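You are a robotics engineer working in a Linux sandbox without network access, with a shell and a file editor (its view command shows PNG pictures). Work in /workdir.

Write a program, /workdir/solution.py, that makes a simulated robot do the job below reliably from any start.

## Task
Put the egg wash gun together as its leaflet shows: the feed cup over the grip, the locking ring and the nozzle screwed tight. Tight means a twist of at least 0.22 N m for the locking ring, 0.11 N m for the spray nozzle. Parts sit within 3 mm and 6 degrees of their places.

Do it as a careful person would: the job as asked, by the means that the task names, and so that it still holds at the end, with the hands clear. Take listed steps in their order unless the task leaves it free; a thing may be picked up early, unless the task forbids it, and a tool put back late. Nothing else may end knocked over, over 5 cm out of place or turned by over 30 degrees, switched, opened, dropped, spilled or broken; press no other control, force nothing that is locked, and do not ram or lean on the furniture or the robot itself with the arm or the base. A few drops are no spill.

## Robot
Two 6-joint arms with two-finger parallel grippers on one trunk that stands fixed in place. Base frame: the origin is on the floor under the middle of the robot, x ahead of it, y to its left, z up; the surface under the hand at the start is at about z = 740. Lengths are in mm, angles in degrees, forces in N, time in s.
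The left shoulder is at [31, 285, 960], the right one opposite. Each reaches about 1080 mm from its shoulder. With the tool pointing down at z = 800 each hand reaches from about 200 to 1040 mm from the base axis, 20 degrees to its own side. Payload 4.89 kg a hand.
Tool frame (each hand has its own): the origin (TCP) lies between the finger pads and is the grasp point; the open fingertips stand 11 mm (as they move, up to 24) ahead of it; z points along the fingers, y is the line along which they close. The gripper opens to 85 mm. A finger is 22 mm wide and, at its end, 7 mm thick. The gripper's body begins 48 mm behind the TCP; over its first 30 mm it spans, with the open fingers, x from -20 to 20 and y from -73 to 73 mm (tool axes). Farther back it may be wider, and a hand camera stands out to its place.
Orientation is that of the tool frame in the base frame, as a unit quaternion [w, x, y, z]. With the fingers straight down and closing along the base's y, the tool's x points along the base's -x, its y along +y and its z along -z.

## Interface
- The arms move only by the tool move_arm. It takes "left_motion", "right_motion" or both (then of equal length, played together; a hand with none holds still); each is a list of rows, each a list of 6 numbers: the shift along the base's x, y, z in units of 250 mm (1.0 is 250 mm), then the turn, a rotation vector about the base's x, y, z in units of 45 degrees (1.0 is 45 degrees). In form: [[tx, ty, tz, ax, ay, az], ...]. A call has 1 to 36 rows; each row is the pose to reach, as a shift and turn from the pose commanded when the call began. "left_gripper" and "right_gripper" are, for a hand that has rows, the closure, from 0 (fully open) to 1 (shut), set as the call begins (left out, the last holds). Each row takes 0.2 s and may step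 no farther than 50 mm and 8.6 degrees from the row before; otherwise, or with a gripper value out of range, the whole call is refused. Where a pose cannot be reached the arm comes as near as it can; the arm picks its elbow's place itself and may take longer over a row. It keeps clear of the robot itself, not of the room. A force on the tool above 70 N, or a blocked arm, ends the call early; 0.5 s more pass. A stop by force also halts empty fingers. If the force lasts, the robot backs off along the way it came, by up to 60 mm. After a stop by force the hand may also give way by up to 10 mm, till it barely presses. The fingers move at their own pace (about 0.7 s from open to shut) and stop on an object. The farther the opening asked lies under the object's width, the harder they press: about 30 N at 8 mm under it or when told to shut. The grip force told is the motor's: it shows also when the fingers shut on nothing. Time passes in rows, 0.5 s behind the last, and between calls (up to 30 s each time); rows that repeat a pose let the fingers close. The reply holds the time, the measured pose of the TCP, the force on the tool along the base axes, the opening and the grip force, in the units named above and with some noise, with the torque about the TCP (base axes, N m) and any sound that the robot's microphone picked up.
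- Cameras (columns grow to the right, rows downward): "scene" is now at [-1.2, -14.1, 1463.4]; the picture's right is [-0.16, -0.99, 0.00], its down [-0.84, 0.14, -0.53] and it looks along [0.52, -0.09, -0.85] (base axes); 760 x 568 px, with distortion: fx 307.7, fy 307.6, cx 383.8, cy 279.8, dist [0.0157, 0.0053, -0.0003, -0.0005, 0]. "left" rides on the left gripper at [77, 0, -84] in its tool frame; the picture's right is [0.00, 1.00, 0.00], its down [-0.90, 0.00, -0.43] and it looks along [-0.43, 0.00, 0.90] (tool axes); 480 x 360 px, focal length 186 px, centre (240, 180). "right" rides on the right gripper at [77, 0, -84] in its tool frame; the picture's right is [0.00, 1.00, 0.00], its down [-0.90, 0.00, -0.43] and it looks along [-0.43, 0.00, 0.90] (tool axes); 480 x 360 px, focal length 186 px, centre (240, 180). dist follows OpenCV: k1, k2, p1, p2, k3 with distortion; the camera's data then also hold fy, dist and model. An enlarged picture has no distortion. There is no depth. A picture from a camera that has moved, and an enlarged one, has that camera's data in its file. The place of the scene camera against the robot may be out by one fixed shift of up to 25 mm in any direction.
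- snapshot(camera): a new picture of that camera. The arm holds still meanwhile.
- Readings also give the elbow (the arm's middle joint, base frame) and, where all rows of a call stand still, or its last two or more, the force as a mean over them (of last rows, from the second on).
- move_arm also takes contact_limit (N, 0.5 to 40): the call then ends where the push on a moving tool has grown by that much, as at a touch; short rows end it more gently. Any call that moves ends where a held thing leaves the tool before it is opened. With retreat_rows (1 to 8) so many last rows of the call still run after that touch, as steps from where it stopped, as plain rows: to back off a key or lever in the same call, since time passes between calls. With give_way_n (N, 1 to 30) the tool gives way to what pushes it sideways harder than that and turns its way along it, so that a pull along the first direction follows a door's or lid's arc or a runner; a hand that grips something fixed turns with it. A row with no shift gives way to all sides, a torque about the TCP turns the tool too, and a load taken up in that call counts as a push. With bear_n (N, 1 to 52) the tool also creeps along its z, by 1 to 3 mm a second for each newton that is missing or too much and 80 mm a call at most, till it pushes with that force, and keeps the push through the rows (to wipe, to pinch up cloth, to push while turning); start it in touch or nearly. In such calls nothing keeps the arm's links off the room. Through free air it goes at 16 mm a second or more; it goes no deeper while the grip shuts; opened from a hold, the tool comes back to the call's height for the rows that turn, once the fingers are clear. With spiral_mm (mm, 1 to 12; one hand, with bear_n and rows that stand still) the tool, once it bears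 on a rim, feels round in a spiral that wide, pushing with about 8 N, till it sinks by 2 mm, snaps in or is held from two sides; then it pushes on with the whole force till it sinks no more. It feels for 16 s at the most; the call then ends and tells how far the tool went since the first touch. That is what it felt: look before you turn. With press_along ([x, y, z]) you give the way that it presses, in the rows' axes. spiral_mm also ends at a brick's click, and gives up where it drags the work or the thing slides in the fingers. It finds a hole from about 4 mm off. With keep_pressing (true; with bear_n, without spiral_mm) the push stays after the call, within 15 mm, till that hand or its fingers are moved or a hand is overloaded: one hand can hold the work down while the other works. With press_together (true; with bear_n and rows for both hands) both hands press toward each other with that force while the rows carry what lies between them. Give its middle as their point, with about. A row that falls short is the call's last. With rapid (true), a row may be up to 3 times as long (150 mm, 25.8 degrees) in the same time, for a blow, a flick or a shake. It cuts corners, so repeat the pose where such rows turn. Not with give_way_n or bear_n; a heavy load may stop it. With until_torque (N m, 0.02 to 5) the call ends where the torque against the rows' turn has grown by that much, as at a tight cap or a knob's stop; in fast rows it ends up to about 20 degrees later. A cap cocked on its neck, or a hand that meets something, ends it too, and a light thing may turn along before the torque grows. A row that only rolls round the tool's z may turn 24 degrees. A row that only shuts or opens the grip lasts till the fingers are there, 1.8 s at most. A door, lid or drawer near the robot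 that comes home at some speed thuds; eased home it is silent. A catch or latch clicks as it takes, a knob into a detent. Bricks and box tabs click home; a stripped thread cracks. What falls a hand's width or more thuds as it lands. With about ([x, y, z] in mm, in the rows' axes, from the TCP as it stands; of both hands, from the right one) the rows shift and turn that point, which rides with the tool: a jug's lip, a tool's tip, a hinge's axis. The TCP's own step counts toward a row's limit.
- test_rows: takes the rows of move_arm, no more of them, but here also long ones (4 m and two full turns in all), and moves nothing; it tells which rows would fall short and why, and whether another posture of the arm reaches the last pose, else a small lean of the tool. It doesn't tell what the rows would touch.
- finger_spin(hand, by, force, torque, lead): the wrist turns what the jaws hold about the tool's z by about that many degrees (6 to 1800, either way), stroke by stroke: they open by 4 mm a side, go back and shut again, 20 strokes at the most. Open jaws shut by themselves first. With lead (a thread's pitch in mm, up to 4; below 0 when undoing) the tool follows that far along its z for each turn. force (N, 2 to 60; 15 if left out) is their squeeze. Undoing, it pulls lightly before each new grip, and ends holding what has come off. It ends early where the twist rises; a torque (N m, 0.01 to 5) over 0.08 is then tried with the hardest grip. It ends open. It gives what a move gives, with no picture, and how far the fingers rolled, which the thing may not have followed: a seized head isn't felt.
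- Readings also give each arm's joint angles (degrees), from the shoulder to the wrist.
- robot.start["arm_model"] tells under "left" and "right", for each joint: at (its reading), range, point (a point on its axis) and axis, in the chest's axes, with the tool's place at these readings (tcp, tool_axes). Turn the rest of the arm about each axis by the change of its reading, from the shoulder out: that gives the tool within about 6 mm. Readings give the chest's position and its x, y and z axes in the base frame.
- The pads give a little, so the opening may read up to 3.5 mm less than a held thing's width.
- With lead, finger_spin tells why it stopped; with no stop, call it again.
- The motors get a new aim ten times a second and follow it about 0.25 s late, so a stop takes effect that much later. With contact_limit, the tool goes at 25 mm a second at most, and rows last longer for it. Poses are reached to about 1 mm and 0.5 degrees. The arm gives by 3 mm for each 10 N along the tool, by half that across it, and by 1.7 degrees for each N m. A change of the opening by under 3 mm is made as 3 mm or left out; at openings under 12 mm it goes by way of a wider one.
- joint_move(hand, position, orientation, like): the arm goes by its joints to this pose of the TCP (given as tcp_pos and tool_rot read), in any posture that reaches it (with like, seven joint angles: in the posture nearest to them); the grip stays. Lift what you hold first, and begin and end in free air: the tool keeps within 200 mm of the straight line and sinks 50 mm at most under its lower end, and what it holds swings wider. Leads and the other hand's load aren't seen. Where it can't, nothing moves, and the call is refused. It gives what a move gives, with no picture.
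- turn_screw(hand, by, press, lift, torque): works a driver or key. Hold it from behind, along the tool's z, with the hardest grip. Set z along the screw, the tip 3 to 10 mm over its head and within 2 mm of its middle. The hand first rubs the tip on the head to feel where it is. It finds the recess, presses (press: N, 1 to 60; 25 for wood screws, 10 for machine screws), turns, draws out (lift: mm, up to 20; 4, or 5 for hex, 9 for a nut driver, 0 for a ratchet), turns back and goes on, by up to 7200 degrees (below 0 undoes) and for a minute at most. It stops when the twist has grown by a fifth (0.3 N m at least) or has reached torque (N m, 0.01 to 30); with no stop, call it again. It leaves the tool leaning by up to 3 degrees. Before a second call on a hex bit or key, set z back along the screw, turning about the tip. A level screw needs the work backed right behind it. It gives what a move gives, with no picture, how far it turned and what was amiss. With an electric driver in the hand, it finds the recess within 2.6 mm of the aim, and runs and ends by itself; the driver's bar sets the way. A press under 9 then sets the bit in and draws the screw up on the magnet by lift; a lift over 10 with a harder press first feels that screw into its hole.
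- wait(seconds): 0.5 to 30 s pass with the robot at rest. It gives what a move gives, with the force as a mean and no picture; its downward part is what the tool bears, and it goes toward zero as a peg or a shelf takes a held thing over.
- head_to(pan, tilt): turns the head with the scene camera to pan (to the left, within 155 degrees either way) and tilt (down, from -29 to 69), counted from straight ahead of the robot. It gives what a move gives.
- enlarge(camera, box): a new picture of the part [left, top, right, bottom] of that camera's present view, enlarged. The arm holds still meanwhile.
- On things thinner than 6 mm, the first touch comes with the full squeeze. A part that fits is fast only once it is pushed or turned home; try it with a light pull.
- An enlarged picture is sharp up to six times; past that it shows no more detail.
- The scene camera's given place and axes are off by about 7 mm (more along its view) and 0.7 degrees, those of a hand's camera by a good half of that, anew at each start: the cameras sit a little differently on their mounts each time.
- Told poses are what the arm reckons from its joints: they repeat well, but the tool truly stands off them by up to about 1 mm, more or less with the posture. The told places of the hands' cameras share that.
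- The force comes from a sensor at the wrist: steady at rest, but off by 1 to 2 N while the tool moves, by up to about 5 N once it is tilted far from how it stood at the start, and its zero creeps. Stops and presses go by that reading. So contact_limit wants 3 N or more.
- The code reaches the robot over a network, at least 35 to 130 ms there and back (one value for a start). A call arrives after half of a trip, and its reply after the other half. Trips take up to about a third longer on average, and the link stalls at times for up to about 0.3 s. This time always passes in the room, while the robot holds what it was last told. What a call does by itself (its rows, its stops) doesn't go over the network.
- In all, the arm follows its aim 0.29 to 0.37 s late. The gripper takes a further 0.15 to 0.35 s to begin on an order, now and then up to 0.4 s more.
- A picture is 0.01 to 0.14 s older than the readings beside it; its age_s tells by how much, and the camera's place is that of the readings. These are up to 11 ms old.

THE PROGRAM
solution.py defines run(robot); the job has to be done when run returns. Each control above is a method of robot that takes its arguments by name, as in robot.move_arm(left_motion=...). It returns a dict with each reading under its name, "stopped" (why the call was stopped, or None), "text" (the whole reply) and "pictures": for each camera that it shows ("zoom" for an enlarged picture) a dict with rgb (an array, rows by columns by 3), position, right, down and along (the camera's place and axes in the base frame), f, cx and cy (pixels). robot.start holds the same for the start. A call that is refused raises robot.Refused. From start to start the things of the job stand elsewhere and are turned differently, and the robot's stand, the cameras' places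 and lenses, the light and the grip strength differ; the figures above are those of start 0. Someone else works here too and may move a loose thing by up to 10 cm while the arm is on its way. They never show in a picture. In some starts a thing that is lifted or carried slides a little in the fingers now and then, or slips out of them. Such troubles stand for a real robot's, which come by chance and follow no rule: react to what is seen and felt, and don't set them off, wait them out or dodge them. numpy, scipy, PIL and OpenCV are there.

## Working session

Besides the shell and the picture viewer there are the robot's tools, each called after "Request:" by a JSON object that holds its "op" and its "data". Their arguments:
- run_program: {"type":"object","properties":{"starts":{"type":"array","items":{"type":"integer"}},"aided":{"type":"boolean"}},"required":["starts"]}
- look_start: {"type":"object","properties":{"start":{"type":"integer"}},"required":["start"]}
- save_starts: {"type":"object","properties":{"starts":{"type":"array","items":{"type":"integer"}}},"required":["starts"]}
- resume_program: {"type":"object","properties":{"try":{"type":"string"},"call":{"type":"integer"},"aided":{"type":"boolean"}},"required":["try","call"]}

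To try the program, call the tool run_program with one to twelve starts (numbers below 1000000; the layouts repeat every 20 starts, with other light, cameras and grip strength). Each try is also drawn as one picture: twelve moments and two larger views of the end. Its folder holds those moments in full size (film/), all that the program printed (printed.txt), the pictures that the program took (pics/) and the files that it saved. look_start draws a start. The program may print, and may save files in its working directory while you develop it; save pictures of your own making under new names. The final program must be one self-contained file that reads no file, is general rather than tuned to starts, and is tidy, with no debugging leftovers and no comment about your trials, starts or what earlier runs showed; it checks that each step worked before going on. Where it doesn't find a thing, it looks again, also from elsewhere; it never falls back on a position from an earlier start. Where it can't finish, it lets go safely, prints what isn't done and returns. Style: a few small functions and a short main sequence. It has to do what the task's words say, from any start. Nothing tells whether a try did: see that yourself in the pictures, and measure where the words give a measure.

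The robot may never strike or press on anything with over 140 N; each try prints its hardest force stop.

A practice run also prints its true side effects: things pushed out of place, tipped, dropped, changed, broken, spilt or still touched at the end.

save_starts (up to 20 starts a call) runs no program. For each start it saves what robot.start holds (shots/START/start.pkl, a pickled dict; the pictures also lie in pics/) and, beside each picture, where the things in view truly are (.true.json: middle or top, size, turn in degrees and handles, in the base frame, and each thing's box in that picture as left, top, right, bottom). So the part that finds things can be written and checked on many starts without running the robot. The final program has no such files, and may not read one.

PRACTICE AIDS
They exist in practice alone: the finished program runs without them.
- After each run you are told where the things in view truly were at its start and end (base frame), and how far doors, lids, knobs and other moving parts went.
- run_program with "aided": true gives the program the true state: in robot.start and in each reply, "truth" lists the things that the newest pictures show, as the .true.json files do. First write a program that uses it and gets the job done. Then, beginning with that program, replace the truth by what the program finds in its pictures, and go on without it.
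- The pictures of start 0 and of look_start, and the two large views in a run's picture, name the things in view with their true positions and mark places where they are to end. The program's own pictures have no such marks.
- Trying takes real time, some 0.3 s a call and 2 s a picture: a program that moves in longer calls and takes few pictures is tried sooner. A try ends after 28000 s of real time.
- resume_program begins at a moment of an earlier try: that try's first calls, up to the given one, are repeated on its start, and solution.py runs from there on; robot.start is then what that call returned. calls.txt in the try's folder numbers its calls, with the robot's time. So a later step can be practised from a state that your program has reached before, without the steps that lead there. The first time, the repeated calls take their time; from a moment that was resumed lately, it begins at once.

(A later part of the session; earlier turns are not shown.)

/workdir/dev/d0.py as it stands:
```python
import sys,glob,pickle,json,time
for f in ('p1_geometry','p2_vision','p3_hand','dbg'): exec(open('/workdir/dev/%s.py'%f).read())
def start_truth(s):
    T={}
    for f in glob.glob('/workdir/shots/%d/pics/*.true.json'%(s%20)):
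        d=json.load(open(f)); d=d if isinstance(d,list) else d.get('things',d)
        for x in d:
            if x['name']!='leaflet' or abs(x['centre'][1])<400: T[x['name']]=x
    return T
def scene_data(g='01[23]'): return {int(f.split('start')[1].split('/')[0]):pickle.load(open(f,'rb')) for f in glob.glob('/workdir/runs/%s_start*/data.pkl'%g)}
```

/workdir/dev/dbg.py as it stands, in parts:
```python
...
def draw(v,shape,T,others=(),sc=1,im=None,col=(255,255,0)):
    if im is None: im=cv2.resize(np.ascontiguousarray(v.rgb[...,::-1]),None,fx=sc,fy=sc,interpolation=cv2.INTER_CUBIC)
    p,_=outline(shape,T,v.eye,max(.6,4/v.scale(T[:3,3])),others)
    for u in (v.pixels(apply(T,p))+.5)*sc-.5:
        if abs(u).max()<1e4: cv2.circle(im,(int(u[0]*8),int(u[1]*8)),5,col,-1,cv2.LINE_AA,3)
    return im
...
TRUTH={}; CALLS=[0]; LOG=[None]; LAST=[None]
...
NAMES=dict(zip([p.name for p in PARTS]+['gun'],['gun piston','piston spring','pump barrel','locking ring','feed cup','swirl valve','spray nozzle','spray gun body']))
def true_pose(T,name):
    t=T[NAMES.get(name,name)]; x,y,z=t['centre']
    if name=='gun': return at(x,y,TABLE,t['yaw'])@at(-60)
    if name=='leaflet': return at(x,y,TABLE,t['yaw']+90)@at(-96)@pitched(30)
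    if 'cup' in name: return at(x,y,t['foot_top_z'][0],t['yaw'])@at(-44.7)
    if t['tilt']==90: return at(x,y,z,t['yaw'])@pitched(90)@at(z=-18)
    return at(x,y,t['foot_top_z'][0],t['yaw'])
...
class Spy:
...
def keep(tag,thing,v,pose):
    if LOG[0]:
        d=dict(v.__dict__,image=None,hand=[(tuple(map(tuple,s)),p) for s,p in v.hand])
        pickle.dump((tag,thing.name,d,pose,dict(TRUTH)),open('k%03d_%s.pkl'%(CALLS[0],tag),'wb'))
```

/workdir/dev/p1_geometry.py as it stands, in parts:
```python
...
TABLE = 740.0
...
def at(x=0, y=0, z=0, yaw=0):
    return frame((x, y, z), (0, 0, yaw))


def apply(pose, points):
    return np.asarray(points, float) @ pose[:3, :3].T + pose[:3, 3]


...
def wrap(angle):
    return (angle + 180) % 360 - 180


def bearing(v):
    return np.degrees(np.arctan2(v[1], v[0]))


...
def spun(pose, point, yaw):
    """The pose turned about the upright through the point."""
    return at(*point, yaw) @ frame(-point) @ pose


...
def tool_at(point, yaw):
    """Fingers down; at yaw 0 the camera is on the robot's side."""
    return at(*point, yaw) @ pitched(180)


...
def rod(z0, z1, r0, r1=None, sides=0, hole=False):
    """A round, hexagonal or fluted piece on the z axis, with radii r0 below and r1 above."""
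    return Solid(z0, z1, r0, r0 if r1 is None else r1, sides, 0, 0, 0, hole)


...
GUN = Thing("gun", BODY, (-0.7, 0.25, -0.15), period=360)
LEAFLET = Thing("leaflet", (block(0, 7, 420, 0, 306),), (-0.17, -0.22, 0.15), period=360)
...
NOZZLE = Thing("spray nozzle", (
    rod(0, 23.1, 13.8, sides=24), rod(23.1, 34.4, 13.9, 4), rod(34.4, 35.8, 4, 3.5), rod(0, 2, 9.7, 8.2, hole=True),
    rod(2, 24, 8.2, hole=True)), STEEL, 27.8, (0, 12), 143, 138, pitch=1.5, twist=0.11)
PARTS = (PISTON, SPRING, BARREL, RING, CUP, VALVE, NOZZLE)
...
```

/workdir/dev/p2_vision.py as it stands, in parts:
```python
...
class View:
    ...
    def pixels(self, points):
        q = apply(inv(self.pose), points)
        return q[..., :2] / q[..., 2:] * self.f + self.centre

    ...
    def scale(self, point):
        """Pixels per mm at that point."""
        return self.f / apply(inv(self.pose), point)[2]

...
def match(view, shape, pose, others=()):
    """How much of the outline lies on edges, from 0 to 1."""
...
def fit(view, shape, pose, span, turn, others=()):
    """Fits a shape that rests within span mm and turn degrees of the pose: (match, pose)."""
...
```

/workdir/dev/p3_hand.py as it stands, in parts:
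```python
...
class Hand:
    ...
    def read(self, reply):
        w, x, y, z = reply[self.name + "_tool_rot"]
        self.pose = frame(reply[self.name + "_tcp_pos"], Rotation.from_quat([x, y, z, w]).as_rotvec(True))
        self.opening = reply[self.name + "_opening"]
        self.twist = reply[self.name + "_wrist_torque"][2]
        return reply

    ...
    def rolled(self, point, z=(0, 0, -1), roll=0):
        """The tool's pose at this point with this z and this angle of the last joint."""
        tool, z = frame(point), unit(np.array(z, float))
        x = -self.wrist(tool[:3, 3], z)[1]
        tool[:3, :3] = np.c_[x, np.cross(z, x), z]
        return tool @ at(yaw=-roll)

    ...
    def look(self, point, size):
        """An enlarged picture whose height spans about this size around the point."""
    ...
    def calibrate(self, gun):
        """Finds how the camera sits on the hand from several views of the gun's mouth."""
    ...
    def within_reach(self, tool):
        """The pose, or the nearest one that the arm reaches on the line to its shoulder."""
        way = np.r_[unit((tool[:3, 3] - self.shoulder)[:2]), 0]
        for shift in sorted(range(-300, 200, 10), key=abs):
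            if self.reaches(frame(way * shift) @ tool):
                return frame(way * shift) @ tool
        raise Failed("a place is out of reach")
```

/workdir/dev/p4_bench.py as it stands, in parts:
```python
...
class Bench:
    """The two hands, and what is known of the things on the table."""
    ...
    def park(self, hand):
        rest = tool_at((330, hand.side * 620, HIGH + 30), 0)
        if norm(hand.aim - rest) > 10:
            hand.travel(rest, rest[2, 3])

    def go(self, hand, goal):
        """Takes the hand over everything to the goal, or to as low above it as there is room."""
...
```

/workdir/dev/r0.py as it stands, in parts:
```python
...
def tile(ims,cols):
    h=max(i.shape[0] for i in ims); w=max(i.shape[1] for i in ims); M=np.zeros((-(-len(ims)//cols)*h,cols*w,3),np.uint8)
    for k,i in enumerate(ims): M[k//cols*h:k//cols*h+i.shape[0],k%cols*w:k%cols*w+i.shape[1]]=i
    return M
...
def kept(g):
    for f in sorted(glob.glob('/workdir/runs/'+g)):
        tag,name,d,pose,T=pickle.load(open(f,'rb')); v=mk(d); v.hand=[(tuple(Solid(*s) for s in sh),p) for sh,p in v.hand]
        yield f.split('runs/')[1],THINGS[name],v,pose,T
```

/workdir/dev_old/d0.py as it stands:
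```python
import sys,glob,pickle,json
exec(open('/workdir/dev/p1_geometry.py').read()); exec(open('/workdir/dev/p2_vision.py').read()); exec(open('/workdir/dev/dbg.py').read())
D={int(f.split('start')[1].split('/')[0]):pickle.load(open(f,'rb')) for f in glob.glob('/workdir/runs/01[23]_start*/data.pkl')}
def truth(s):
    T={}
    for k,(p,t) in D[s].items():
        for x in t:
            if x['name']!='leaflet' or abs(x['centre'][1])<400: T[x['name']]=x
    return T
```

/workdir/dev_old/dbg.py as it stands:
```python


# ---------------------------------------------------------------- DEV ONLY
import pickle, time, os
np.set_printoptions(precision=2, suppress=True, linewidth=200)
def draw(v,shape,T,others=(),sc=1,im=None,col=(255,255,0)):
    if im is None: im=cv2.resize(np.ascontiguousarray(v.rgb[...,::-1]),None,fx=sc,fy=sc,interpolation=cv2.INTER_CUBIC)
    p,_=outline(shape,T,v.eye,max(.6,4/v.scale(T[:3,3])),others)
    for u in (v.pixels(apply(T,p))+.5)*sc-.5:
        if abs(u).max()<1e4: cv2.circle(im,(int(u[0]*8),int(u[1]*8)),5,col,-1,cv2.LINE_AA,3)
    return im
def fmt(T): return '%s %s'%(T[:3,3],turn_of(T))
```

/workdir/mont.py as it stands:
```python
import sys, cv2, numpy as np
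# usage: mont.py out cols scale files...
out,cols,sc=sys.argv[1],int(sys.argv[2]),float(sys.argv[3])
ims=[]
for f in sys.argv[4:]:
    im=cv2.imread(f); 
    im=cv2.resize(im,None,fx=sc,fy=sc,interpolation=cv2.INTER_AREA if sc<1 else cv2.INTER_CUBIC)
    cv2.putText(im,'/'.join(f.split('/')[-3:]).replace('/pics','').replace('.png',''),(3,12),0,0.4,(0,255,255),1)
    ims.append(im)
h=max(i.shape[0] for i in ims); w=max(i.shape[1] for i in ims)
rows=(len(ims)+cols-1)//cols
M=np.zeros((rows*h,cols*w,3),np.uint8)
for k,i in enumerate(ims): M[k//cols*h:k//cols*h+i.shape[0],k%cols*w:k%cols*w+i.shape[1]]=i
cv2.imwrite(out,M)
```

```bash
cd /workdir; python3 mont.py m.png 3 1 runs/029_start61/o216_gun.jpg runs/029_start61/o216_sits.jpg runs/029_start60/o292_*.jpg runs/029_start68/o294_load.jpg runs/029_start68/o329_load.jpg runs/029_start68/o344_sits.jpg runs/029_start68/o310_*.jpg runs/029_start68/o313_*.jpg runs/029_start68/o336_sits.jpg
```

```text
(no output)
```

View /workdir/m.png

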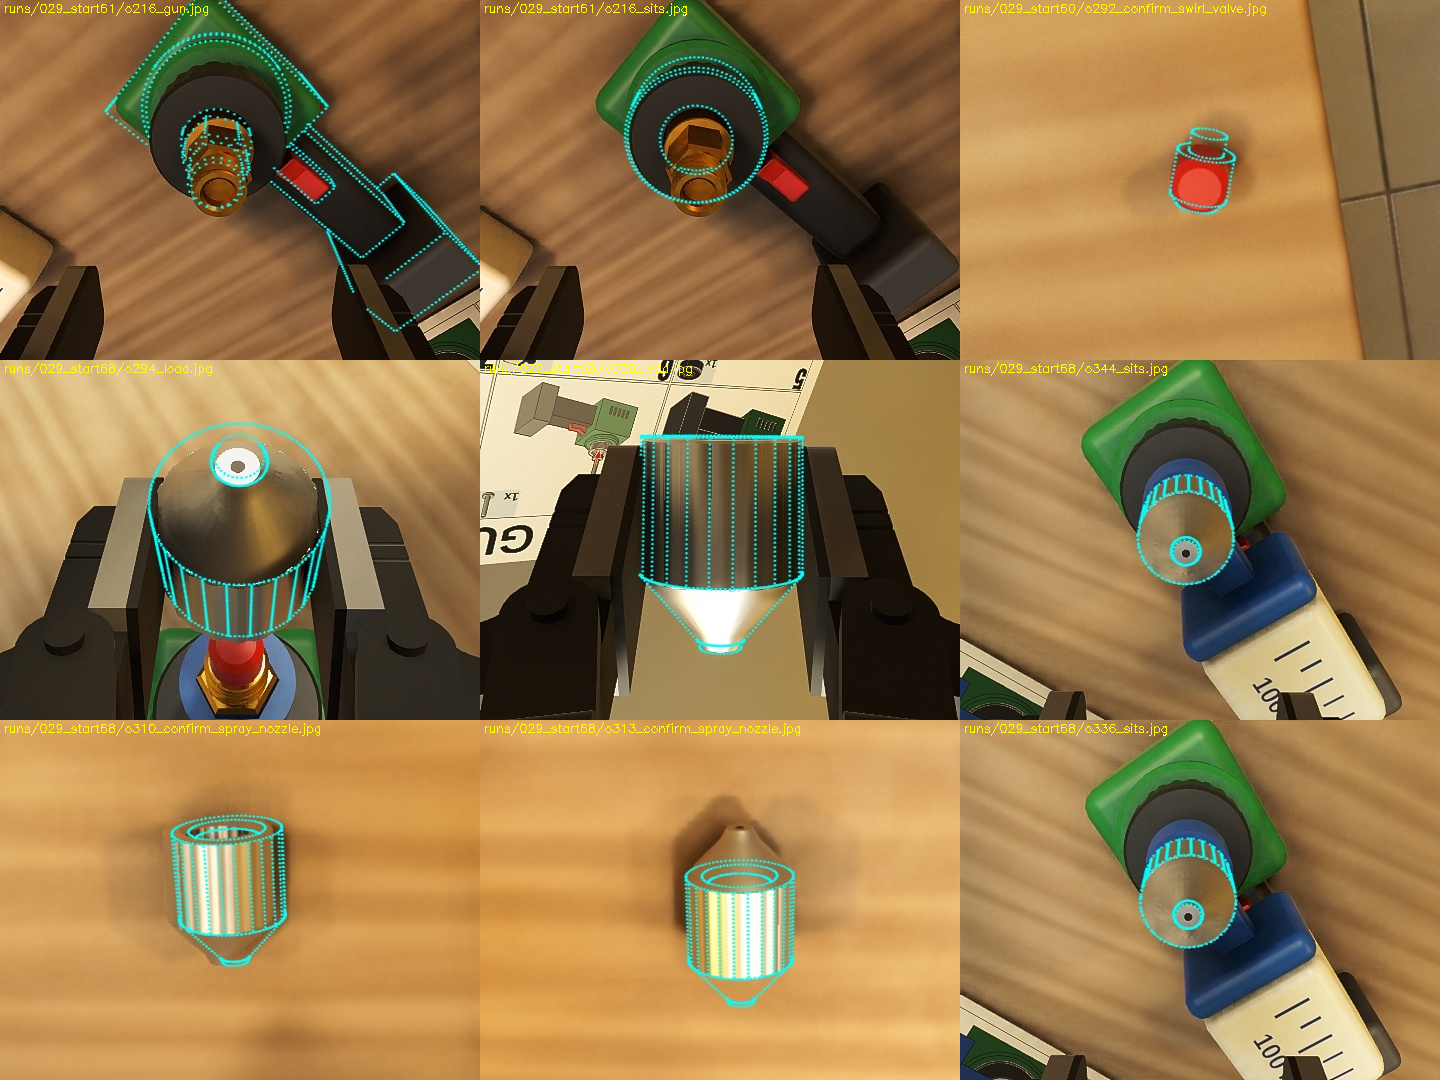

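```bash
cd /workdir/dev; cat r0.py; cat t2.py | head -40; ls ../runs/*/k*.pkl | sed 's/.*_//' | sort | uniq -c; du -sh ../runs; df -h . | tail -1
```

```text
exec(open('/workdir/dev/d0.py').read())
def mk(d):
    v=View.__new__(View); v.__dict__.update(d); v.image=cv2.GaussianBlur(np.sqrt(v.rgb.astype(np.float32) / 255 + 0.02), (0, 0), 0.8); return v
def tile(ims,cols):
    h=max(i.shape[0] for i in ims); w=max(i.shape[1] for i in ims); M=np.zeros((-(-len(ims)//cols)*h,cols*w,3),np.uint8)
    for k,i in enumerate(ims): M[k//cols*h:k//cols*h+i.shape[0],k%cols*w:k%cols*w+i.shape[1]]=i
    return M
THINGS={t.name:t for t in PARTS+(GUN,LEAFLET)}
def kept(g):
    for f in sorted(glob.glob('/workdir/runs/'+g)):
        tag,name,d,pose,T=pickle.load(open(f,'rb')); v=mk(d); v.hand=[(tuple(Solid(*s) for s in sh),p) for sh,p in v.hand]
        yield f.split('runs/')[1],THINGS[name],v,pose,T
exec(open('/workdir/dev/d0.py').read())
for f in ('p4_bench','p5_job'): exec(open('/workdir/dev/%s.py'%f).read())
class R: start=pickle.load(open('/workdir/shots/0/start.pkl','rb'))
D=scene_data()
for s in range(20):
    T=start_truth(s); T.update({t['name']:t for k in D[s] for t in D[s][k][1] if t['name']=='leaflet' and abs(t['centre'][1])<400})
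    b=Bench(R); b.places={t:true_pose(T,t.name) for t in (GUN,LEAFLET)+PARTS if t is not LEAFLET or 'leaflet' in T}; out=[]; t0=time.time()
    middles = [apply(pose, middle_of(shape))[:2] for shape, pose in b.known(LEAFLET)]
    b.spots = [(0.8 * a + 0.2 * c, (a + c) / 2)[i] for a in middles for c in middles for i in (0, 1) if a is not c]
    for p in PARTS:
        P=b.places[p]; m=move_to_gun(b,p,P); o=p.name.split()[-1][:3]
        if not m:
            m=best_move(b,p,P,grasps(p,P)+end_grasps(p,P),better_places(b,p,P)); o+=' RELOC'
            if m: o+=' %.0f w%.0f %s'%(m.merit,m.grasp.width,m.goal[:2,3].round()); P=m.goal; m=move_to_gun(b,p,P)
        if m:
            o+=' %.0f%s'%(m.merit,m.hand.name[0])
            if p is NOZZLE: G=m.goal@m.grasp.tool; o+=' tilt%.0f cam%.1f r%.0f'%(180-tilt_of(G),G[2,0],m.hand.roll(G))
        out.append(o); del b.places[p]; b.built[p]=p.seat
    print(s,'|'.join(out),'%.0fs'%(time.time()-t0))
    169 confirm.pkl
     64 gun.pkl
     36 hover.pkl
     86 load.pkl
     19 sits.pkl
1.4G	../runs
/dev/vda        252G  2.8G   79G   4% /
```

```bash
cd /workdir/dev; cat d0.py | head -30; cat > r6.py <<'EOF'
exec(open('/workdir/dev/r0.py').read())
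for f,t,v,pose,T in kept('0*/k*_[ch]*.pkl'):
    if t is NOZZLE and 'spray nozzle' in T:
        P=true_pose(T,t.name); m=apply(P,(0,0,18))
        print(f, 'err',norm(apply(pose,(0,0,18))-m).round(1), 'dir %.0f'%wrap(bearing(pose[:2,2])-bearing(P[:2,2])), '%.2f'%match(v,t.shape,pose), 'camdir %.0f'%wrap(bearing((m-v.eye)[:2])-bearing(P[:2,2])), 'scale %.1f'%v.scale(m))
EOF
python3 r6.py
```

```text
import sys,glob,pickle,json,time
for f in ('p1_geometry','p2_vision','p3_hand','dbg'): exec(open('/workdir/dev/%s.py'%f).read())
def start_truth(s):
    T={}
    for f in glob.glob('/workdir/shots/%d/pics/*.true.json'%(s%20)):
        d=json.load(open(f)); d=d if isinstance(d,list) else d.get('things',d)
        for x in d:
            if x['name']!='leaflet' or abs(x['centre'][1])<400: T[x['name']]=x
    return T
def scene_data(g='01[23]'): return {int(f.split('start')[1].split('/')[0]):pickle.load(open(f,'rb')) for f in glob.glob('/workdir/runs/%s_start*/data.pkl'%g)}
016_start60/k192_confirm.pkl err 13.2 dir 180 0.56 camdir 76 scale 4.3
016_start60/k194_confirm.pkl err 12.3 dir -179 0.43 camdir -176 scale 4.4
016_start60/k197_confirm.pkl err 8.2 dir -0 0.35 camdir 3 scale 4.2
016_start60/k202_confirm.pkl err 557.6 dir 11 0.34 camdir -136 scale 14.4
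016_start60/k207_confirm.pkl err 302.1 dir 17 0.34 camdir -86 scale 9.6
016_start60/k212_confirm.pkl err 407.3 dir -160 0.33 camdir -124 scale 8.3
016_start60/k214_confirm.pkl err 476.3 dir -157 0.30 camdir -132 scale 9.5
016_start60/k216_confirm.pkl err 399.0 dir 20 0.36 camdir -124 scale 8.4
016_start60/k220_confirm.pkl err 377.0 dir -78 0.23 camdir 18 scale 7.7
016_start60/k222_confirm.pkl err 1.1 dir 1 0.59 camdir 73 scale 4.3
016_start60/k224_confirm.pkl err 1.3 dir 0 0.61 camdir 3 scale 4.3
016_start60/k227_confirm.pkl err 13.1 dir -179 0.31 camdir -175 scale 4.3
016_start61/k105_confirm.pkl err 6.2 dir 2 0.53 camdir -41 scale 4.0
016_start61/k107_confirm.pkl err 1.0 dir -0 0.56 camdir -4 scale 4.0
016_start61/k110_confirm.pkl err 6.3 dir -178 0.35 camdir -175 scale 4.0
016_start61/k112_confirm.pkl err 4.7 dir -0 0.53 camdir -39 scale 4.1
016_start61/k117_confirm.pkl err 122.4 dir 170 0.28 camdir 46 scale 4.0
016_start61/k122_confirm.pkl err 174.8 dir -108 0.31 camdir -150 scale 5.5
016_start61/k127_confirm.pkl err 398.6 dir 83 0.19 camdir 88 scale 6.6
016_start61/k132_confirm.pkl err 299.8 dir -113 0.24 camdir -16 scale 3.3
016_start61/k134_confirm.pkl err 174.4 dir -109 0.33 camdir -153 scale 5.5
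016_start61/k136_confirm.pkl err 178.1 dir -106 0.24 camdir -157 scale 3.6
016_start61/k139_confirm.pkl err 179.9 dir 72 0.21 camdir 156 scale 4.6
016_start61/k141_confirm.pkl err 163.6 dir -105 0.20 camdir -160 scale 5.5
016_start61/k143_confirm.pkl err 310.7 dir -112 0.29 camdir -42 scale 2.6
016_start61/k145_confirm.pkl err 212.2 dir -114 0.27 camdir -159 scale 6.1
016_start61/k147_confirm.pkl err 480.2 dir 158 0.18 camdir -79 scale 7.2
016_start61/k149_confirm.pkl err 182.3 dir -112 0.25 camdir 128 scale 6.0
016_start61/k154_confirm.pkl err 499.9 dir 68 0.28 camdir 13 scale 2.0
016_start61/k156_confirm.pkl err 368.2 dir 158 0.28 camdir 85 scale 5.9
016_start61/k160_confirm.pkl err 180.5 dir 63 0.20 camdir -46 scale 3.0
016_start61/k162_confirm.pkl err 173.4 dir 63 0.28 camdir 147 scale 5.7
019_start60/k107_confirm.pkl err 0.6 dir 0 0.54 camdir 78 scale 3.8
019_start60/k109_confirm.pkl err 1.3 dir 1 0.58 camdir 3 scale 3.8
019_start60/k112_confirm.pkl err 12.6 dir 180 0.39 camdir -177 scale 3.8
019_start61/k104_confirm.pkl err 13.4 dir -178 0.53 camdir -41 scale 3.8
019_start61/k106_confirm.pkl err 12.6 dir -180 0.49 camdir -175 scale 4.0
019_start61/k109_confirm.pkl err 1.0 dir -0 0.55 camdir -2 scale 3.8
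019_start68/k106_confirm.pkl err 5.1 dir -0 0.46 camdir 163 scale 3.8
019_start68/k109_confirm.pkl err 0.9 dir -0 0.63 camdir 6 scale 3.8
019_start68/k112_confirm.pkl err 12.4 dir -180 0.47 camdir 176 scale 3.8
019_start71/k102_confirm.pkl err 1.2 dir 1 0.48 camdir 154 scale 3.8
019_start71/k105_confirm.pkl err 0.8 dir 1 0.53 camdir 3 scale 3.8
019_start71/k108_confirm.pkl err 12.3 dir -179 0.41 camdir -178 scale 3.7
029_start60/k107_confirm.pkl err 10.6 dir -177 0.45 camdir 74 scale 3.8
029_start60/k109_confirm.pkl err 14.0 dir -180 0.40 camdir -177 scale 3.9
029_start60/k112_confirm.pkl err 1.1 dir 1 0.59 camdir 8 scale 3.8
029_start61/k104_confirm.pkl err 5.5 dir 0 0.55 camdir -41 scale 3.9
029_start61/k106_confirm.pkl err 0.9 dir 0 0.55 camdir -4 scale 3.9
029_start61/k109_confirm.pkl err 13.0 dir -180 0.50 camdir -177 scale 3.9
029_start68/k103_confirm.pkl err 158.0 dir 48 0.19 camdir 176 scale 3.1
029_start68/k105_confirm.pkl err 4.8 dir -0 0.46 camdir 163 scale 3.9
029_start68/k108_confirm.pkl err 0.6 dir -0 0.64 camdir 5 scale 3.8
029_start68/k111_confirm.pkl err 12.3 dir -180 0.47 camdir 176 scale 3.8
029_start68/k261_hover.pkl err 0.5 dir -0 0.68 camdir 89 scale 5.9
029_start68/k273_confirm.pkl err 2.3 dir -90 0.53 camdir 5 scale 3.8
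029_start68/k275_confirm.pkl err 0.2 dir -89 0.58 camdir -89 scale 3.8
029_start68/k278_confirm.pkl err 12.8 dir 89 0.42 camdir 88 scale 3.9
029_start68/k284_hover.pkl err 1.3 dir -90 0.58 camdir 91 scale 6.0
029_start68/k308_confirm.pkl err 5.6 dir -92 0.52 camdir -114 scale 3.8
029_start68/k310_confirm.pkl err 2.9 dir -88 0.52 camdir -96 scale 3.9
029_start68/k313_confirm.pkl err 11.9 dir 90 0.49 camdir 92 scale 3.8
029_start68/k319_hover.pkl err 3.2 dir -89 0.61 camdir -97 scale 5.5
```

```bash
cd /workdir/dev; cat > r7.py <<'EOF'
exec(open('/workdir/dev/r0.py').read())
src=open('/workdir/dev/p1_geometry.py').read()
data=[]
for f,t,v,pose,T in kept('0*/k*_[ch]*.pkl'):
    if t is NOZZLE and 'spray nozzle' in T:
        P=true_pose(T,t.name); m=apply(P,(0,0,18))
        if '029_start68' in f and int(f.split('/k')[1][:3])>262: P=spun(P,m,-90)
        if norm(apply(pose,(0,0,18))-m)<15: data.append((f,v,P,wrap(bearing((m-v.eye)[:2])-bearing(P[:2,2]))))
base_edges=edges_of
def variant(k,sides):
    shape=(rod(0, 23.1, 13.8),)+NOZZLE.shape[1:]
    def eo(sh,step,eye=None):
        p,w=base_edges(sh,step,eye)
        if k and sh[0]==shape[0]:
            a=np.arange(sides)*2*np.pi/sides; n=max(1,int(23.1/step/k)); z=(np.arange(n)+.5)/n*23.1
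            q=np.array([(13.8*np.cos(x),13.8*np.sin(x),y) for x in a for y in z]); p=np.vstack([p,q]); w=np.vstack([w,np.tile([0,0,1.],(len(q),1))])
        return p,w
    return shape,eo
rng=np.random.default_rng(0)
for k,sides in ((None,0),(0,0),(3,24),(6,24),(3,12)):
    shape,edges_of=variant(k,sides) if k is not None else (NOZZLE.shape,base_edges)
    rows=[]; rng=np.random.default_rng(0)
    for f,v,P,cd in data:
        m=apply(P,(0,0,18)); r=[cd]
        for flip in (0,180):
            s,p=fit(v,shape,at(*rng.uniform(-5,5,2))@spun(P,m,flip+rng.uniform(-6,6)),14,12)
            r+=[s,match(v,shape[1:3],p,[(shape[:1],p)]),norm(apply(p,(0,0,18))-m),abs(wrap(bearing(p[:2,2])-bearing(P[:2,2])-flip))]
        rows.append(r)
    R=np.array(rows); A=np.abs(R[:,0])<20; B=np.abs(R[:,0])>160
    print(k,sides,'true fit from mouth side: score %.2f..%.2f cone %.2f..%.2f err max %.1f yaw max %.1f'%(R[A,1].min(),R[A,1].max(),R[A,2].min(),R[A,2].max(),R[A,3].max(),R[A,4].max()),'| false from tip side: %.2f..%.2f cone %.2f..%.2f'%(R[B,5].min(),R[B,5].max(),R[B,6].min(),R[B,6].max()),'| all: err>2: %d/%d'%((R[:,3]>2).sum(),len(R)),'same-view margin min %.2f cone %.2f'%((R[:,1]-R[:,5]).min(),(R[:,2]-R[:,6]).min()), 'true min %.2f'%R[:,1].min())
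EOF
python3 r7.py
```

```text
None 0 true fit from mouth side: score 0.49..0.65 cone 0.28..0.50 err max 4.7 yaw max 0.8 | false from tip side: 0.35..0.52 cone 0.10..0.56 | all: err>2: 13/40 same-view margin min -0.01 cone -0.15 true min 0.44
0 0 true fit from mouth side: score 0.39..0.59 cone 0.36..0.51 err max 2.8 yaw max 4.2 | false from tip side: 0.21..0.41 cone 0.20..0.56 | all: err>2: 5/40 same-view margin min -0.04 cone -0.20 true min 0.30
3 24 true fit from mouth side: score 0.46..0.62 cone 0.38..0.51 err max 4.0 yaw max 2.0 | false from tip side: 0.26..0.46 cone 0.10..0.57 | all: err>2: 9/40 same-view margin min -0.01 cone -0.19 true min 0.37
6 24 true fit from mouth side: score 0.43..0.61 cone 0.29..0.51 err max 4.3 yaw max 2.4 | false from tip side: 0.21..0.45 cone 0.10..0.56 | all: err>2: 10/40 same-view margin min -0.05 cone -0.20 true min 0.33
3 12 true fit from mouth side: score 0.48..0.62 cone 0.35..0.51 err max 1.6 yaw max 2.5 | false from tip side: 0.24..0.43 cone 0.19..0.56 | all: err>2: 4/40 same-view margin min -0.02 cone -0.20 true min 0.32
```

```bash
cd /workdir/dev; cat > r8.py <<'EOF'
exec(open('/workdir/dev/r7.py').read().split('rng=np')[0])
shape,edges_of=variant(3,12)
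rng=np.random.default_rng(0); ims=[]
for f,v,P,cd in data:
    m=apply(P,(0,0,18)); r=[]
    for flip in (0,180):
        s,p=fit(v,shape,at(*rng.uniform(-5,5,2))@spun(P,m,flip+rng.uniform(-6,6)),14,12)
        r+=[(s,p)]
    e=norm(apply(r[0][1],(0,0,18))-m)
    if e>2 or r[0][0]-r[1][0]<0.06:
        print(f,'%.0f e%.1f %.2f %.2f'%(cd,e,r[0][0],r[1][0]))
        u=v.pixels(m).astype(int)
        for im in (np.ascontiguousarray(v.rgb[...,::-1]),draw(v,shape,r[0][1])):
            ims.append(cv2.getRectSubPix(im,(220,220),tuple(map(float,u))))
cv2.imwrite('/workdir/m.png',tile(ims,6))
EOF
python3 r8.py
```

```text
016_start60/k222_confirm.pkl 73 e0.9 0.52 0.50
016_start60/k224_confirm.pkl 3 e1.4 0.59 0.53
016_start60/k227_confirm.pkl -175 e4.6 0.32 0.33
016_start61/k105_confirm.pkl -41 e5.1 0.45 0.41
019_start60/k107_confirm.pkl 78 e4.7 0.47 0.34
019_start60/k109_confirm.pkl 3 e1.4 0.57 0.54
019_start68/k109_confirm.pkl 6 e0.7 0.60 0.57
019_start71/k105_confirm.pkl 3 e0.8 0.50 0.46
029_start61/k104_confirm.pkl -41 e1.1 0.52 0.46
029_start61/k106_confirm.pkl -4 e1.0 0.48 0.48
029_start68/k108_confirm.pkl 5 e0.5 0.62 0.57
029_start68/k261_hover.pkl 89 e0.6 0.58 0.53
029_start68/k273_confirm.pkl 95 e3.1 0.43 0.20
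```

View /workdir/m.png

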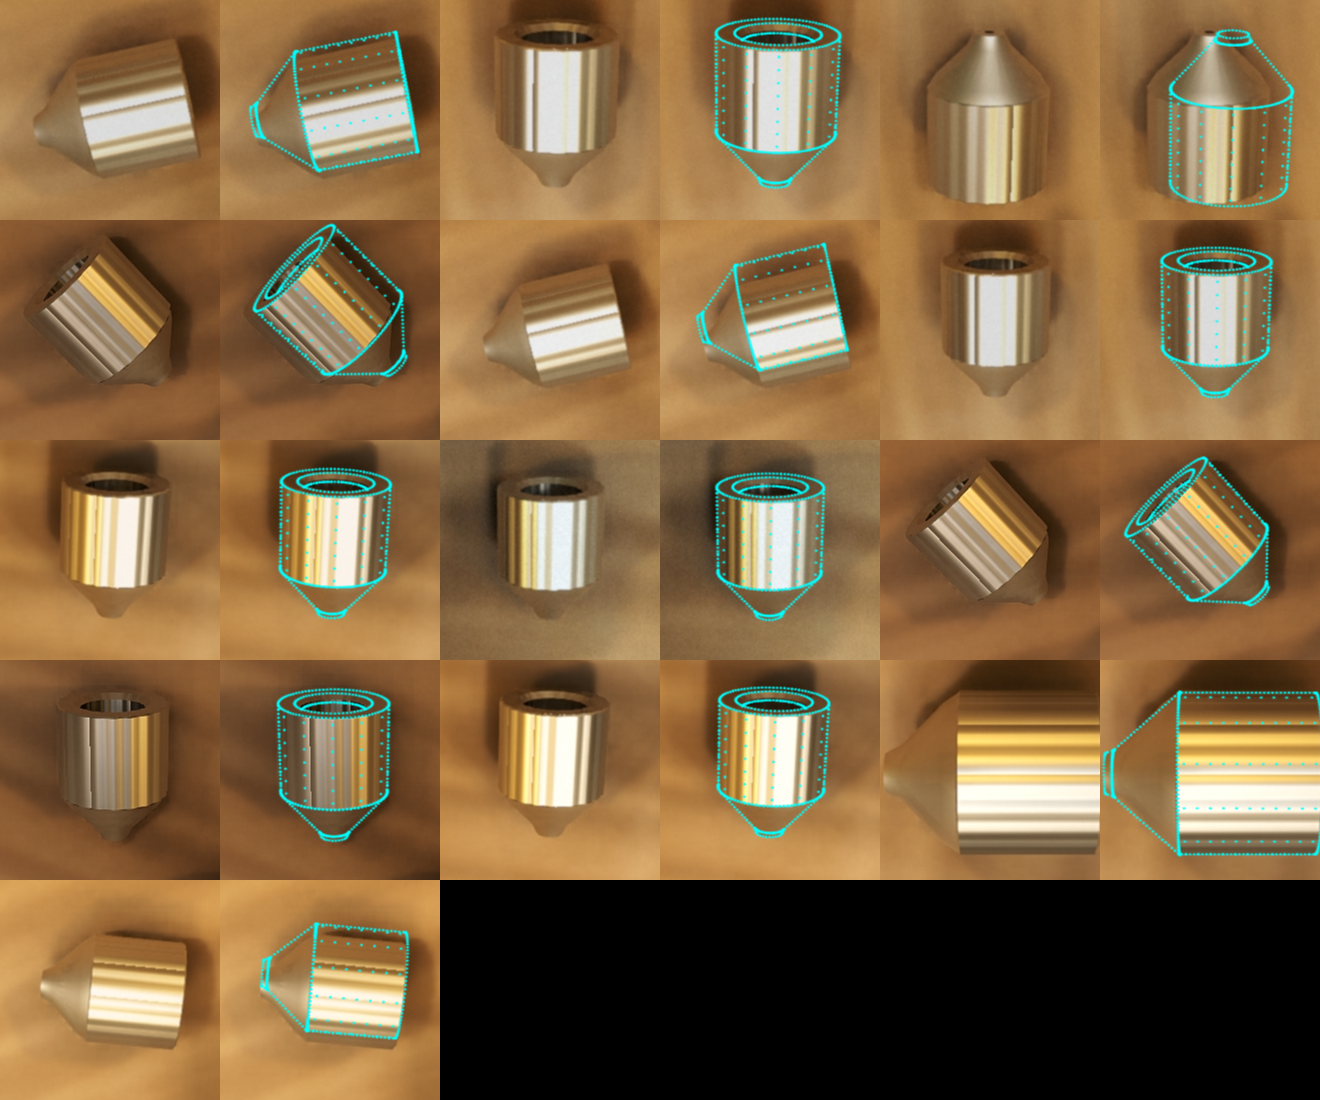

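```bash
cd /workdir; python3 - <<'EOF'
import json,glob
for f in sorted(glob.glob('runs/029_start61/pics/*.json'))[-3:]: print(f, str(json.load(open(f)))[:200])
EOF
cat > dev/y1.py <<'EOF'

def run(robot):
    robot = Spy(robot)
    b = Bench(robot)
    for h in b.hands: b.park(h)
    robot.head_to(pan=0, tilt=48); robot.snapshot(camera='scene')
    b.places={t:true_pose(TRUTH,t.name) for t in (GUN,LEAFLET)+PARTS if NAMES.get(t.name,t.name) in TRUTH}
    P=b.places[NOZZLE]; m=apply(P,(0,0,18))
    h=max(b.hands,key=lambda h:h.side*m[1])
    b.calibrate(h)
    for end in (0,180):
        for height,back in ((160,0),(130,-60),(100,-90),(130,-130)):
            yaw=bearing(P[:2,2])+end
            over=(*m[:2],TABLE+height)
            roll=np.clip(h.roll(tool_at(over,yaw)),-160,160)
            try: b.go(h,h.within_reach(h.rolled(over,roll=roll)@at(-back)))
            except Failed as e: print(e,h.pose[:3,3],h.name); continue
            v=h.look(m,96); keep('noz%d_%d_%d'%(end,height,-back),NOZZLE,v,P)
EOF
cd dev; cat p1_geometry.py p2_vision.py p3_hand.py p4_bench.py p5_job.py dbg.py y1.py > ../solution.py
```

```text
runs/029_start61/pics/369_zoom.json {'position': [562.8, -41.0, 983.4], 'right': [-0.4111, 0.9116, 0.0016], 'down': [0.8206, 0.3693, 0.436], 'along': [0.3969, 0.1806, -0.9], 'f': 744.1, 'cx': 244.0, 'cy': 248.0, 'age_s': 0.041}
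runs/029_start61/pics/372_zoom.json {'position': [480.0, -117.8, 983.7], 'right': [-0.3479, 0.9375, 0.0016], 'down': [0.8444, 0.3126, 0.435], 'along': [0.4073, 0.1527, -0.9005], 'f': 744.1, 'cx': 248.0, 'cy': 248.0, 'age_s': 0.043}
runs/029_start61/pics/376_zoom.json {'position': [167.4, 271.1, 985.6], 'right': [0.1164, 0.9932, 0.0019], 'down': [0.8987, -0.1062, 0.4254], 'along': [0.4228, -0.0477, -0.905], 'f': 797.3, 'cx': 244.3, 'cy': 270.0, 'age_s': 0.02}
```

Request:
{"op": "run_program", "data": {"starts": [82,83,84,85,86,87], "aided": true}}

```text
start 82: the program ran to its end; ended at 68 s after 40 calls; force stops 0; side effects: none; picture: runs/030_start82/film.png
truly, at the start (base frame, mm): spray gun body middle [620.0, -38.0, 786.0], turned -61.0 degrees; gun piston middle [725.0, -99.0, 766.0], turned -100.0 degrees; piston spring middle [493.0, -165.0, 750.0], turned -62.0 degrees; pump barrel middle [582.0, 146.0, 776.0], turned 70.0 degrees; feed cup middle [684.0, -242.0, 765.0], turned 96.0 degrees; swirl valve middle [541.0, -181.0, 748.0], turned -82.0 degrees; locking ring middle [472.0, -58.0, 751.0], turned -146.0 degrees; spray nozzle middle [673.0, 180.0, 754.0], turned 160.0 degrees; cube tin middle [715.0, -610.0, 767.0], turned -90.0 degrees
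truly, at the end (base frame, mm): spray gun body middle [620.0, -38.0, 786.0], turned -61.0 degrees; gun piston middle [725.0, -99.0, 766.0], turned -100.0 degrees; piston spring middle [493.0, -165.0, 750.0], turned -62.0 degrees; pump barrel middle [582.0, 146.0, 776.0], turned 70.0 degrees; feed cup middle [684.0, -242.0, 765.0], turned 96.0 degrees; swirl valve middle [541.0, -181.0, 748.0], turned -82.0 degrees; locking ring middle [472.0, -58.0, 751.0], turned -146.0 degrees; spray nozzle middle [673.0, 180.0, 754.0], turned 160.0 degrees; leaflet middle [888.0, 3.0, 873.0], turned -96.0 degrees

start 83: the program ran to its end; ended at 66 s after 39 calls; force stops 0; side effects: none; picture: runs/030_start83/film.png
truly, at the start (base frame, mm): spray gun body middle [577.0, -196.0, 786.0], turned 152.0 degrees; gun piston middle [606.0, 102.0, 766.0], turned 6.0 degrees; piston spring middle [625.0, 167.0, 750.0], turned -180.0 degrees; pump barrel middle [640.0, -19.0, 776.0], turned -37.0 degrees; feed cup middle [398.0, -183.0, 765.0], turned -63.0 degrees; swirl valve middle [571.0, 133.0, 748.0], turned -91.0 degrees; locking ring middle [501.0, 24.0, 751.0], turned -29.0 degrees; spray nozzle middle [381.0, -334.0, 754.0], turned 85.0 degrees; cube tin middle [665.0, -610.0, 767.0], turned -90.0 degrees; cube tin middle [765.0, -610.0, 767.0], turned -90.0 degrees; cube tin middle [665.0, -702.0, 767.0], turned -90.0 degrees; leaflet middle [823.0, -156.0, 873.0], turned -84.0 degrees; cube tin middle [765.0, -702.0, 767.0], turned -90.0 degrees
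truly, at the end (base frame, mm): spray gun body middle [577.0, -196.0, 786.0], turned 152.0 degrees; gun piston middle [606.0, 102.0, 766.0], turned 6.0 degrees; piston spring middle [625.0, 167.0, 750.0], turned -180.0 degrees; pump barrel middle [640.0, -19.0, 776.0], turned -37.0 degrees; feed cup middle [398.0, -183.0, 765.0], turned -63.0 degrees; swirl valve middle [571.0, 133.0, 748.0], turned -91.0 degrees; locking ring middle [501.0, 24.0, 751.0], turned -29.0 degrees; spray nozzle middle [381.0, -334.0, 754.0], turned 85.0 degrees; leaflet middle [823.0, -156.0, 873.0], turned -84.0 degrees

start 84: the program ran to its end; ended at 68 s after 39 calls; force stops 0; side effects: none; picture: runs/030_start84/film.png
truly, at the start (base frame, mm): spray gun body middle [509.0, 61.0, 786.0], turned 86.0 degrees; gun piston middle [436.0, 22.0, 766.0], turned -30.0 degrees; piston spring middle [442.0, -44.0, 750.0], turned -173.0 degrees; pump barrel middle [395.0, 152.0, 776.0], turned -59.0 degrees; feed cup middle [463.0, -160.0, 765.0], turned -7.0 degrees; swirl valve middle [304.0, 50.0, 748.0], turned -100.0 degrees; locking ring middle [586.0, 257.0, 751.0], turned -31.0 degrees; spray nozzle middle [609.0, 174.0, 754.0], turned 17.0 degrees; leaflet middle [791.0, 23.0, 873.0], turned -96.0 degrees; cube tin middle [615.0, -510.0, 767.0], turned -90.0 degrees
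truly, at the end (base frame, mm): spray gun body middle [509.0, 61.0, 786.0], turned 86.0 degrees; gun piston middle [436.0, 22.0, 766.0], turned -30.0 degrees; piston spring middle [442.0, -44.0, 750.0], turned -173.0 degrees; pump barrel middle [395.0, 152.0, 776.0], turned -59.0 degrees; feed cup middle [463.0, -160.0, 765.0], turned -7.0 degrees; swirl valve middle [304.0, 50.0, 748.0], turned -100.0 degrees; locking ring middle [586.0, 257.0, 751.0], turned -31.0 degrees; spray nozzle middle [609.0, 174.0, 754.0], turned 17.0 degrees; leaflet middle [791.0, 23.0, 873.0], turned -96.0 degrees; frozen plain dough roll middle [595.0, -725.0, 764.0], turned -90.0 degrees; cube tin middle [615.0, -602.0, 767.0], turned -90.0 degrees

start 85: the program ran to its end; ended at 64 s after 39 calls; force stops 0; side effects: none; picture: runs/030_start85/film.png
truly, at the start (base frame, mm): spray gun body middle [688.0, -20.0, 786.0], turned -50.0 degrees; gun piston middle [537.0, -19.0, 766.0], turned 180.0 degrees; piston spring middle [432.0, -16.0, 750.0], turned 115.0 degrees; pump barrel middle [515.0, 34.0, 776.0], turned -179.0 degrees; feed cup middle [592.0, -148.0, 765.0], turned 22.0 degrees; swirl valve middle [458.0, 275.0, 748.0], turned 127.0 degrees; locking ring middle [415.0, 100.0, 751.0], turned 104.0 degrees; spray nozzle middle [475.0, 235.0, 754.0], turned 51.0 degrees; leaflet middle [713.0, 263.0, 873.0], turned -39.0 degrees
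truly, at the end (base frame, mm): spray gun body middle [688.0, -20.0, 786.0], turned -50.0 degrees; gun piston middle [537.0, -19.0, 766.0], turned 180.0 degrees; piston spring middle [432.0, -16.0, 750.0], turned 115.0 degrees; pump barrel middle [515.0, 34.0, 776.0], turned -179.0 degrees; feed cup middle [592.0, -148.0, 765.0], turned 22.0 degrees; swirl valve middle [458.0, 275.0, 748.0], turned 127.0 degrees; locking ring middle [415.0, 100.0, 751.0], turned 104.0 degrees; spray nozzle middle [475.0, 235.0, 754.0], turned 51.0 degrees; leaflet middle [713.0, 263.0, 873.0], turned -39.0 degrees

start 86: the program ran to its end; ended at 72 s after 40 calls; force stops 0; side effects: none; picture: runs/030_start86/film.png
truly, at the start (base frame, mm): spray gun body middle [421.0, 9.0, 786.0], turned 121.0 degrees; gun piston middle [269.0, -67.0, 766.0], turned 163.0 degrees; piston spring middle [304.0, 9.0, 750.0], turned -32.0 degrees; pump barrel middle [478.0, 222.0, 776.0], turned -142.0 degrees; feed cup middle [405.0, -314.0, 765.0], turned 82.0 degrees; swirl valve middle [312.0, 157.0, 748.0], turned 94.0 degrees; locking ring middle [549.0, 112.0, 751.0], turned -104.0 degrees; spray nozzle middle [513.0, -222.0, 754.0], turned -123.0 degrees; leaflet middle [750.0, 8.0, 873.0], turned -103.0 degrees; cube tin middle [565.0, -560.0, 767.0], turned -90.0 degrees
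truly, at the end (base frame, mm): spray gun body middle [421.0, 9.0, 786.0], turned 121.0 degrees; gun piston middle [269.0, -67.0, 766.0], turned 163.0 degrees; piston spring middle [304.0, 9.0, 750.0], turned -32.0 degrees; pump barrel middle [478.0, 222.0, 776.0], turned -142.0 degrees; feed cup middle [405.0, -314.0, 765.0], turned 82.0 degrees; swirl valve middle [312.0, 157.0, 748.0], turned 94.0 degrees; locking ring middle [549.0, 112.0, 751.0], turned -104.0 degrees; spray nozzle middle [513.0, -222.0, 754.0], turned -123.0 degrees; cube tin middle [565.0, -560.0, 767.0], turned -90.0 degrees

start 87: the program ran to its end; ended at 71 s after 40 calls; force stops 0; side effects: none; picture: runs/030_start87/film.png
truly, at the start (base frame, mm): spray gun body middle [563.0, -122.0, 786.0], turned -103.0 degrees; gun piston middle [572.0, 136.0, 766.0], turned 24.0 degrees; piston spring middle [658.0, 134.0, 750.0], turned -137.0 degrees; pump barrel middle [369.0, -10.0, 776.0], turned 123.0 degrees; feed cup middle [406.0, -219.0, 765.0], turned 72.0 degrees; swirl valve middle [456.0, -55.0, 748.0], turned 98.0 degrees; locking ring middle [411.0, 92.0, 751.0], turned 36.0 degrees; spray nozzle middle [505.0, 97.0, 754.0], turned 61.0 degrees; leaflet middle [797.0, 11.0, 873.0], turned -92.0 degrees; cube tin middle [615.0, -610.0, 767.0], turned -90.0 degrees; cube tin middle [715.0, -610.0, 767.0], turned -90.0 degrees
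truly, at the end (base frame, mm): spray gun body middle [563.0, -122.0, 786.0], turned -103.0 degrees; gun piston middle [572.0, 136.0, 766.0], turned 24.0 degrees; piston spring middle [658.0, 134.0, 750.0], turned -137.0 degrees; pump barrel middle [369.0, -10.0, 776.0], turned 123.0 degrees; feed cup middle [406.0, -219.0, 765.0], turned 72.0 degrees; swirl valve middle [456.0, -55.0, 748.0], turned 98.0 degrees; locking ring middle [411.0, 92.0, 751.0], turned 36.0 degrees; spray nozzle middle [505.0, 97.0, 754.0], turned 61.0 degrees; leaflet middle [797.0, 11.0, 873.0], turned -92.0 degrees; cube tin middle [615.0, -610.0, 767.0], turned -90.0 degrees; cube tin middle [615.0, -702.0, 767.0], turned -90.0 degrees
```

```bash
cd /workdir/dev; cat > r9.py <<'EOF'
exec(open('/workdir/dev/r0.py').read())
ims=[]
for f,t,v,P,T in kept('030*/k*_noz*.pkl'):
    u=v.pixels(apply(P,(0,0,18)))
    ims.append(cv2.getRectSubPix(np.ascontiguousarray(v.rgb[...,::-1]),(170,170),tuple(map(float,u))))
cv2.imwrite('/workdir/m.png',tile(ims,8))
EOF
python3 r9.py
```

```text
(no output)
```

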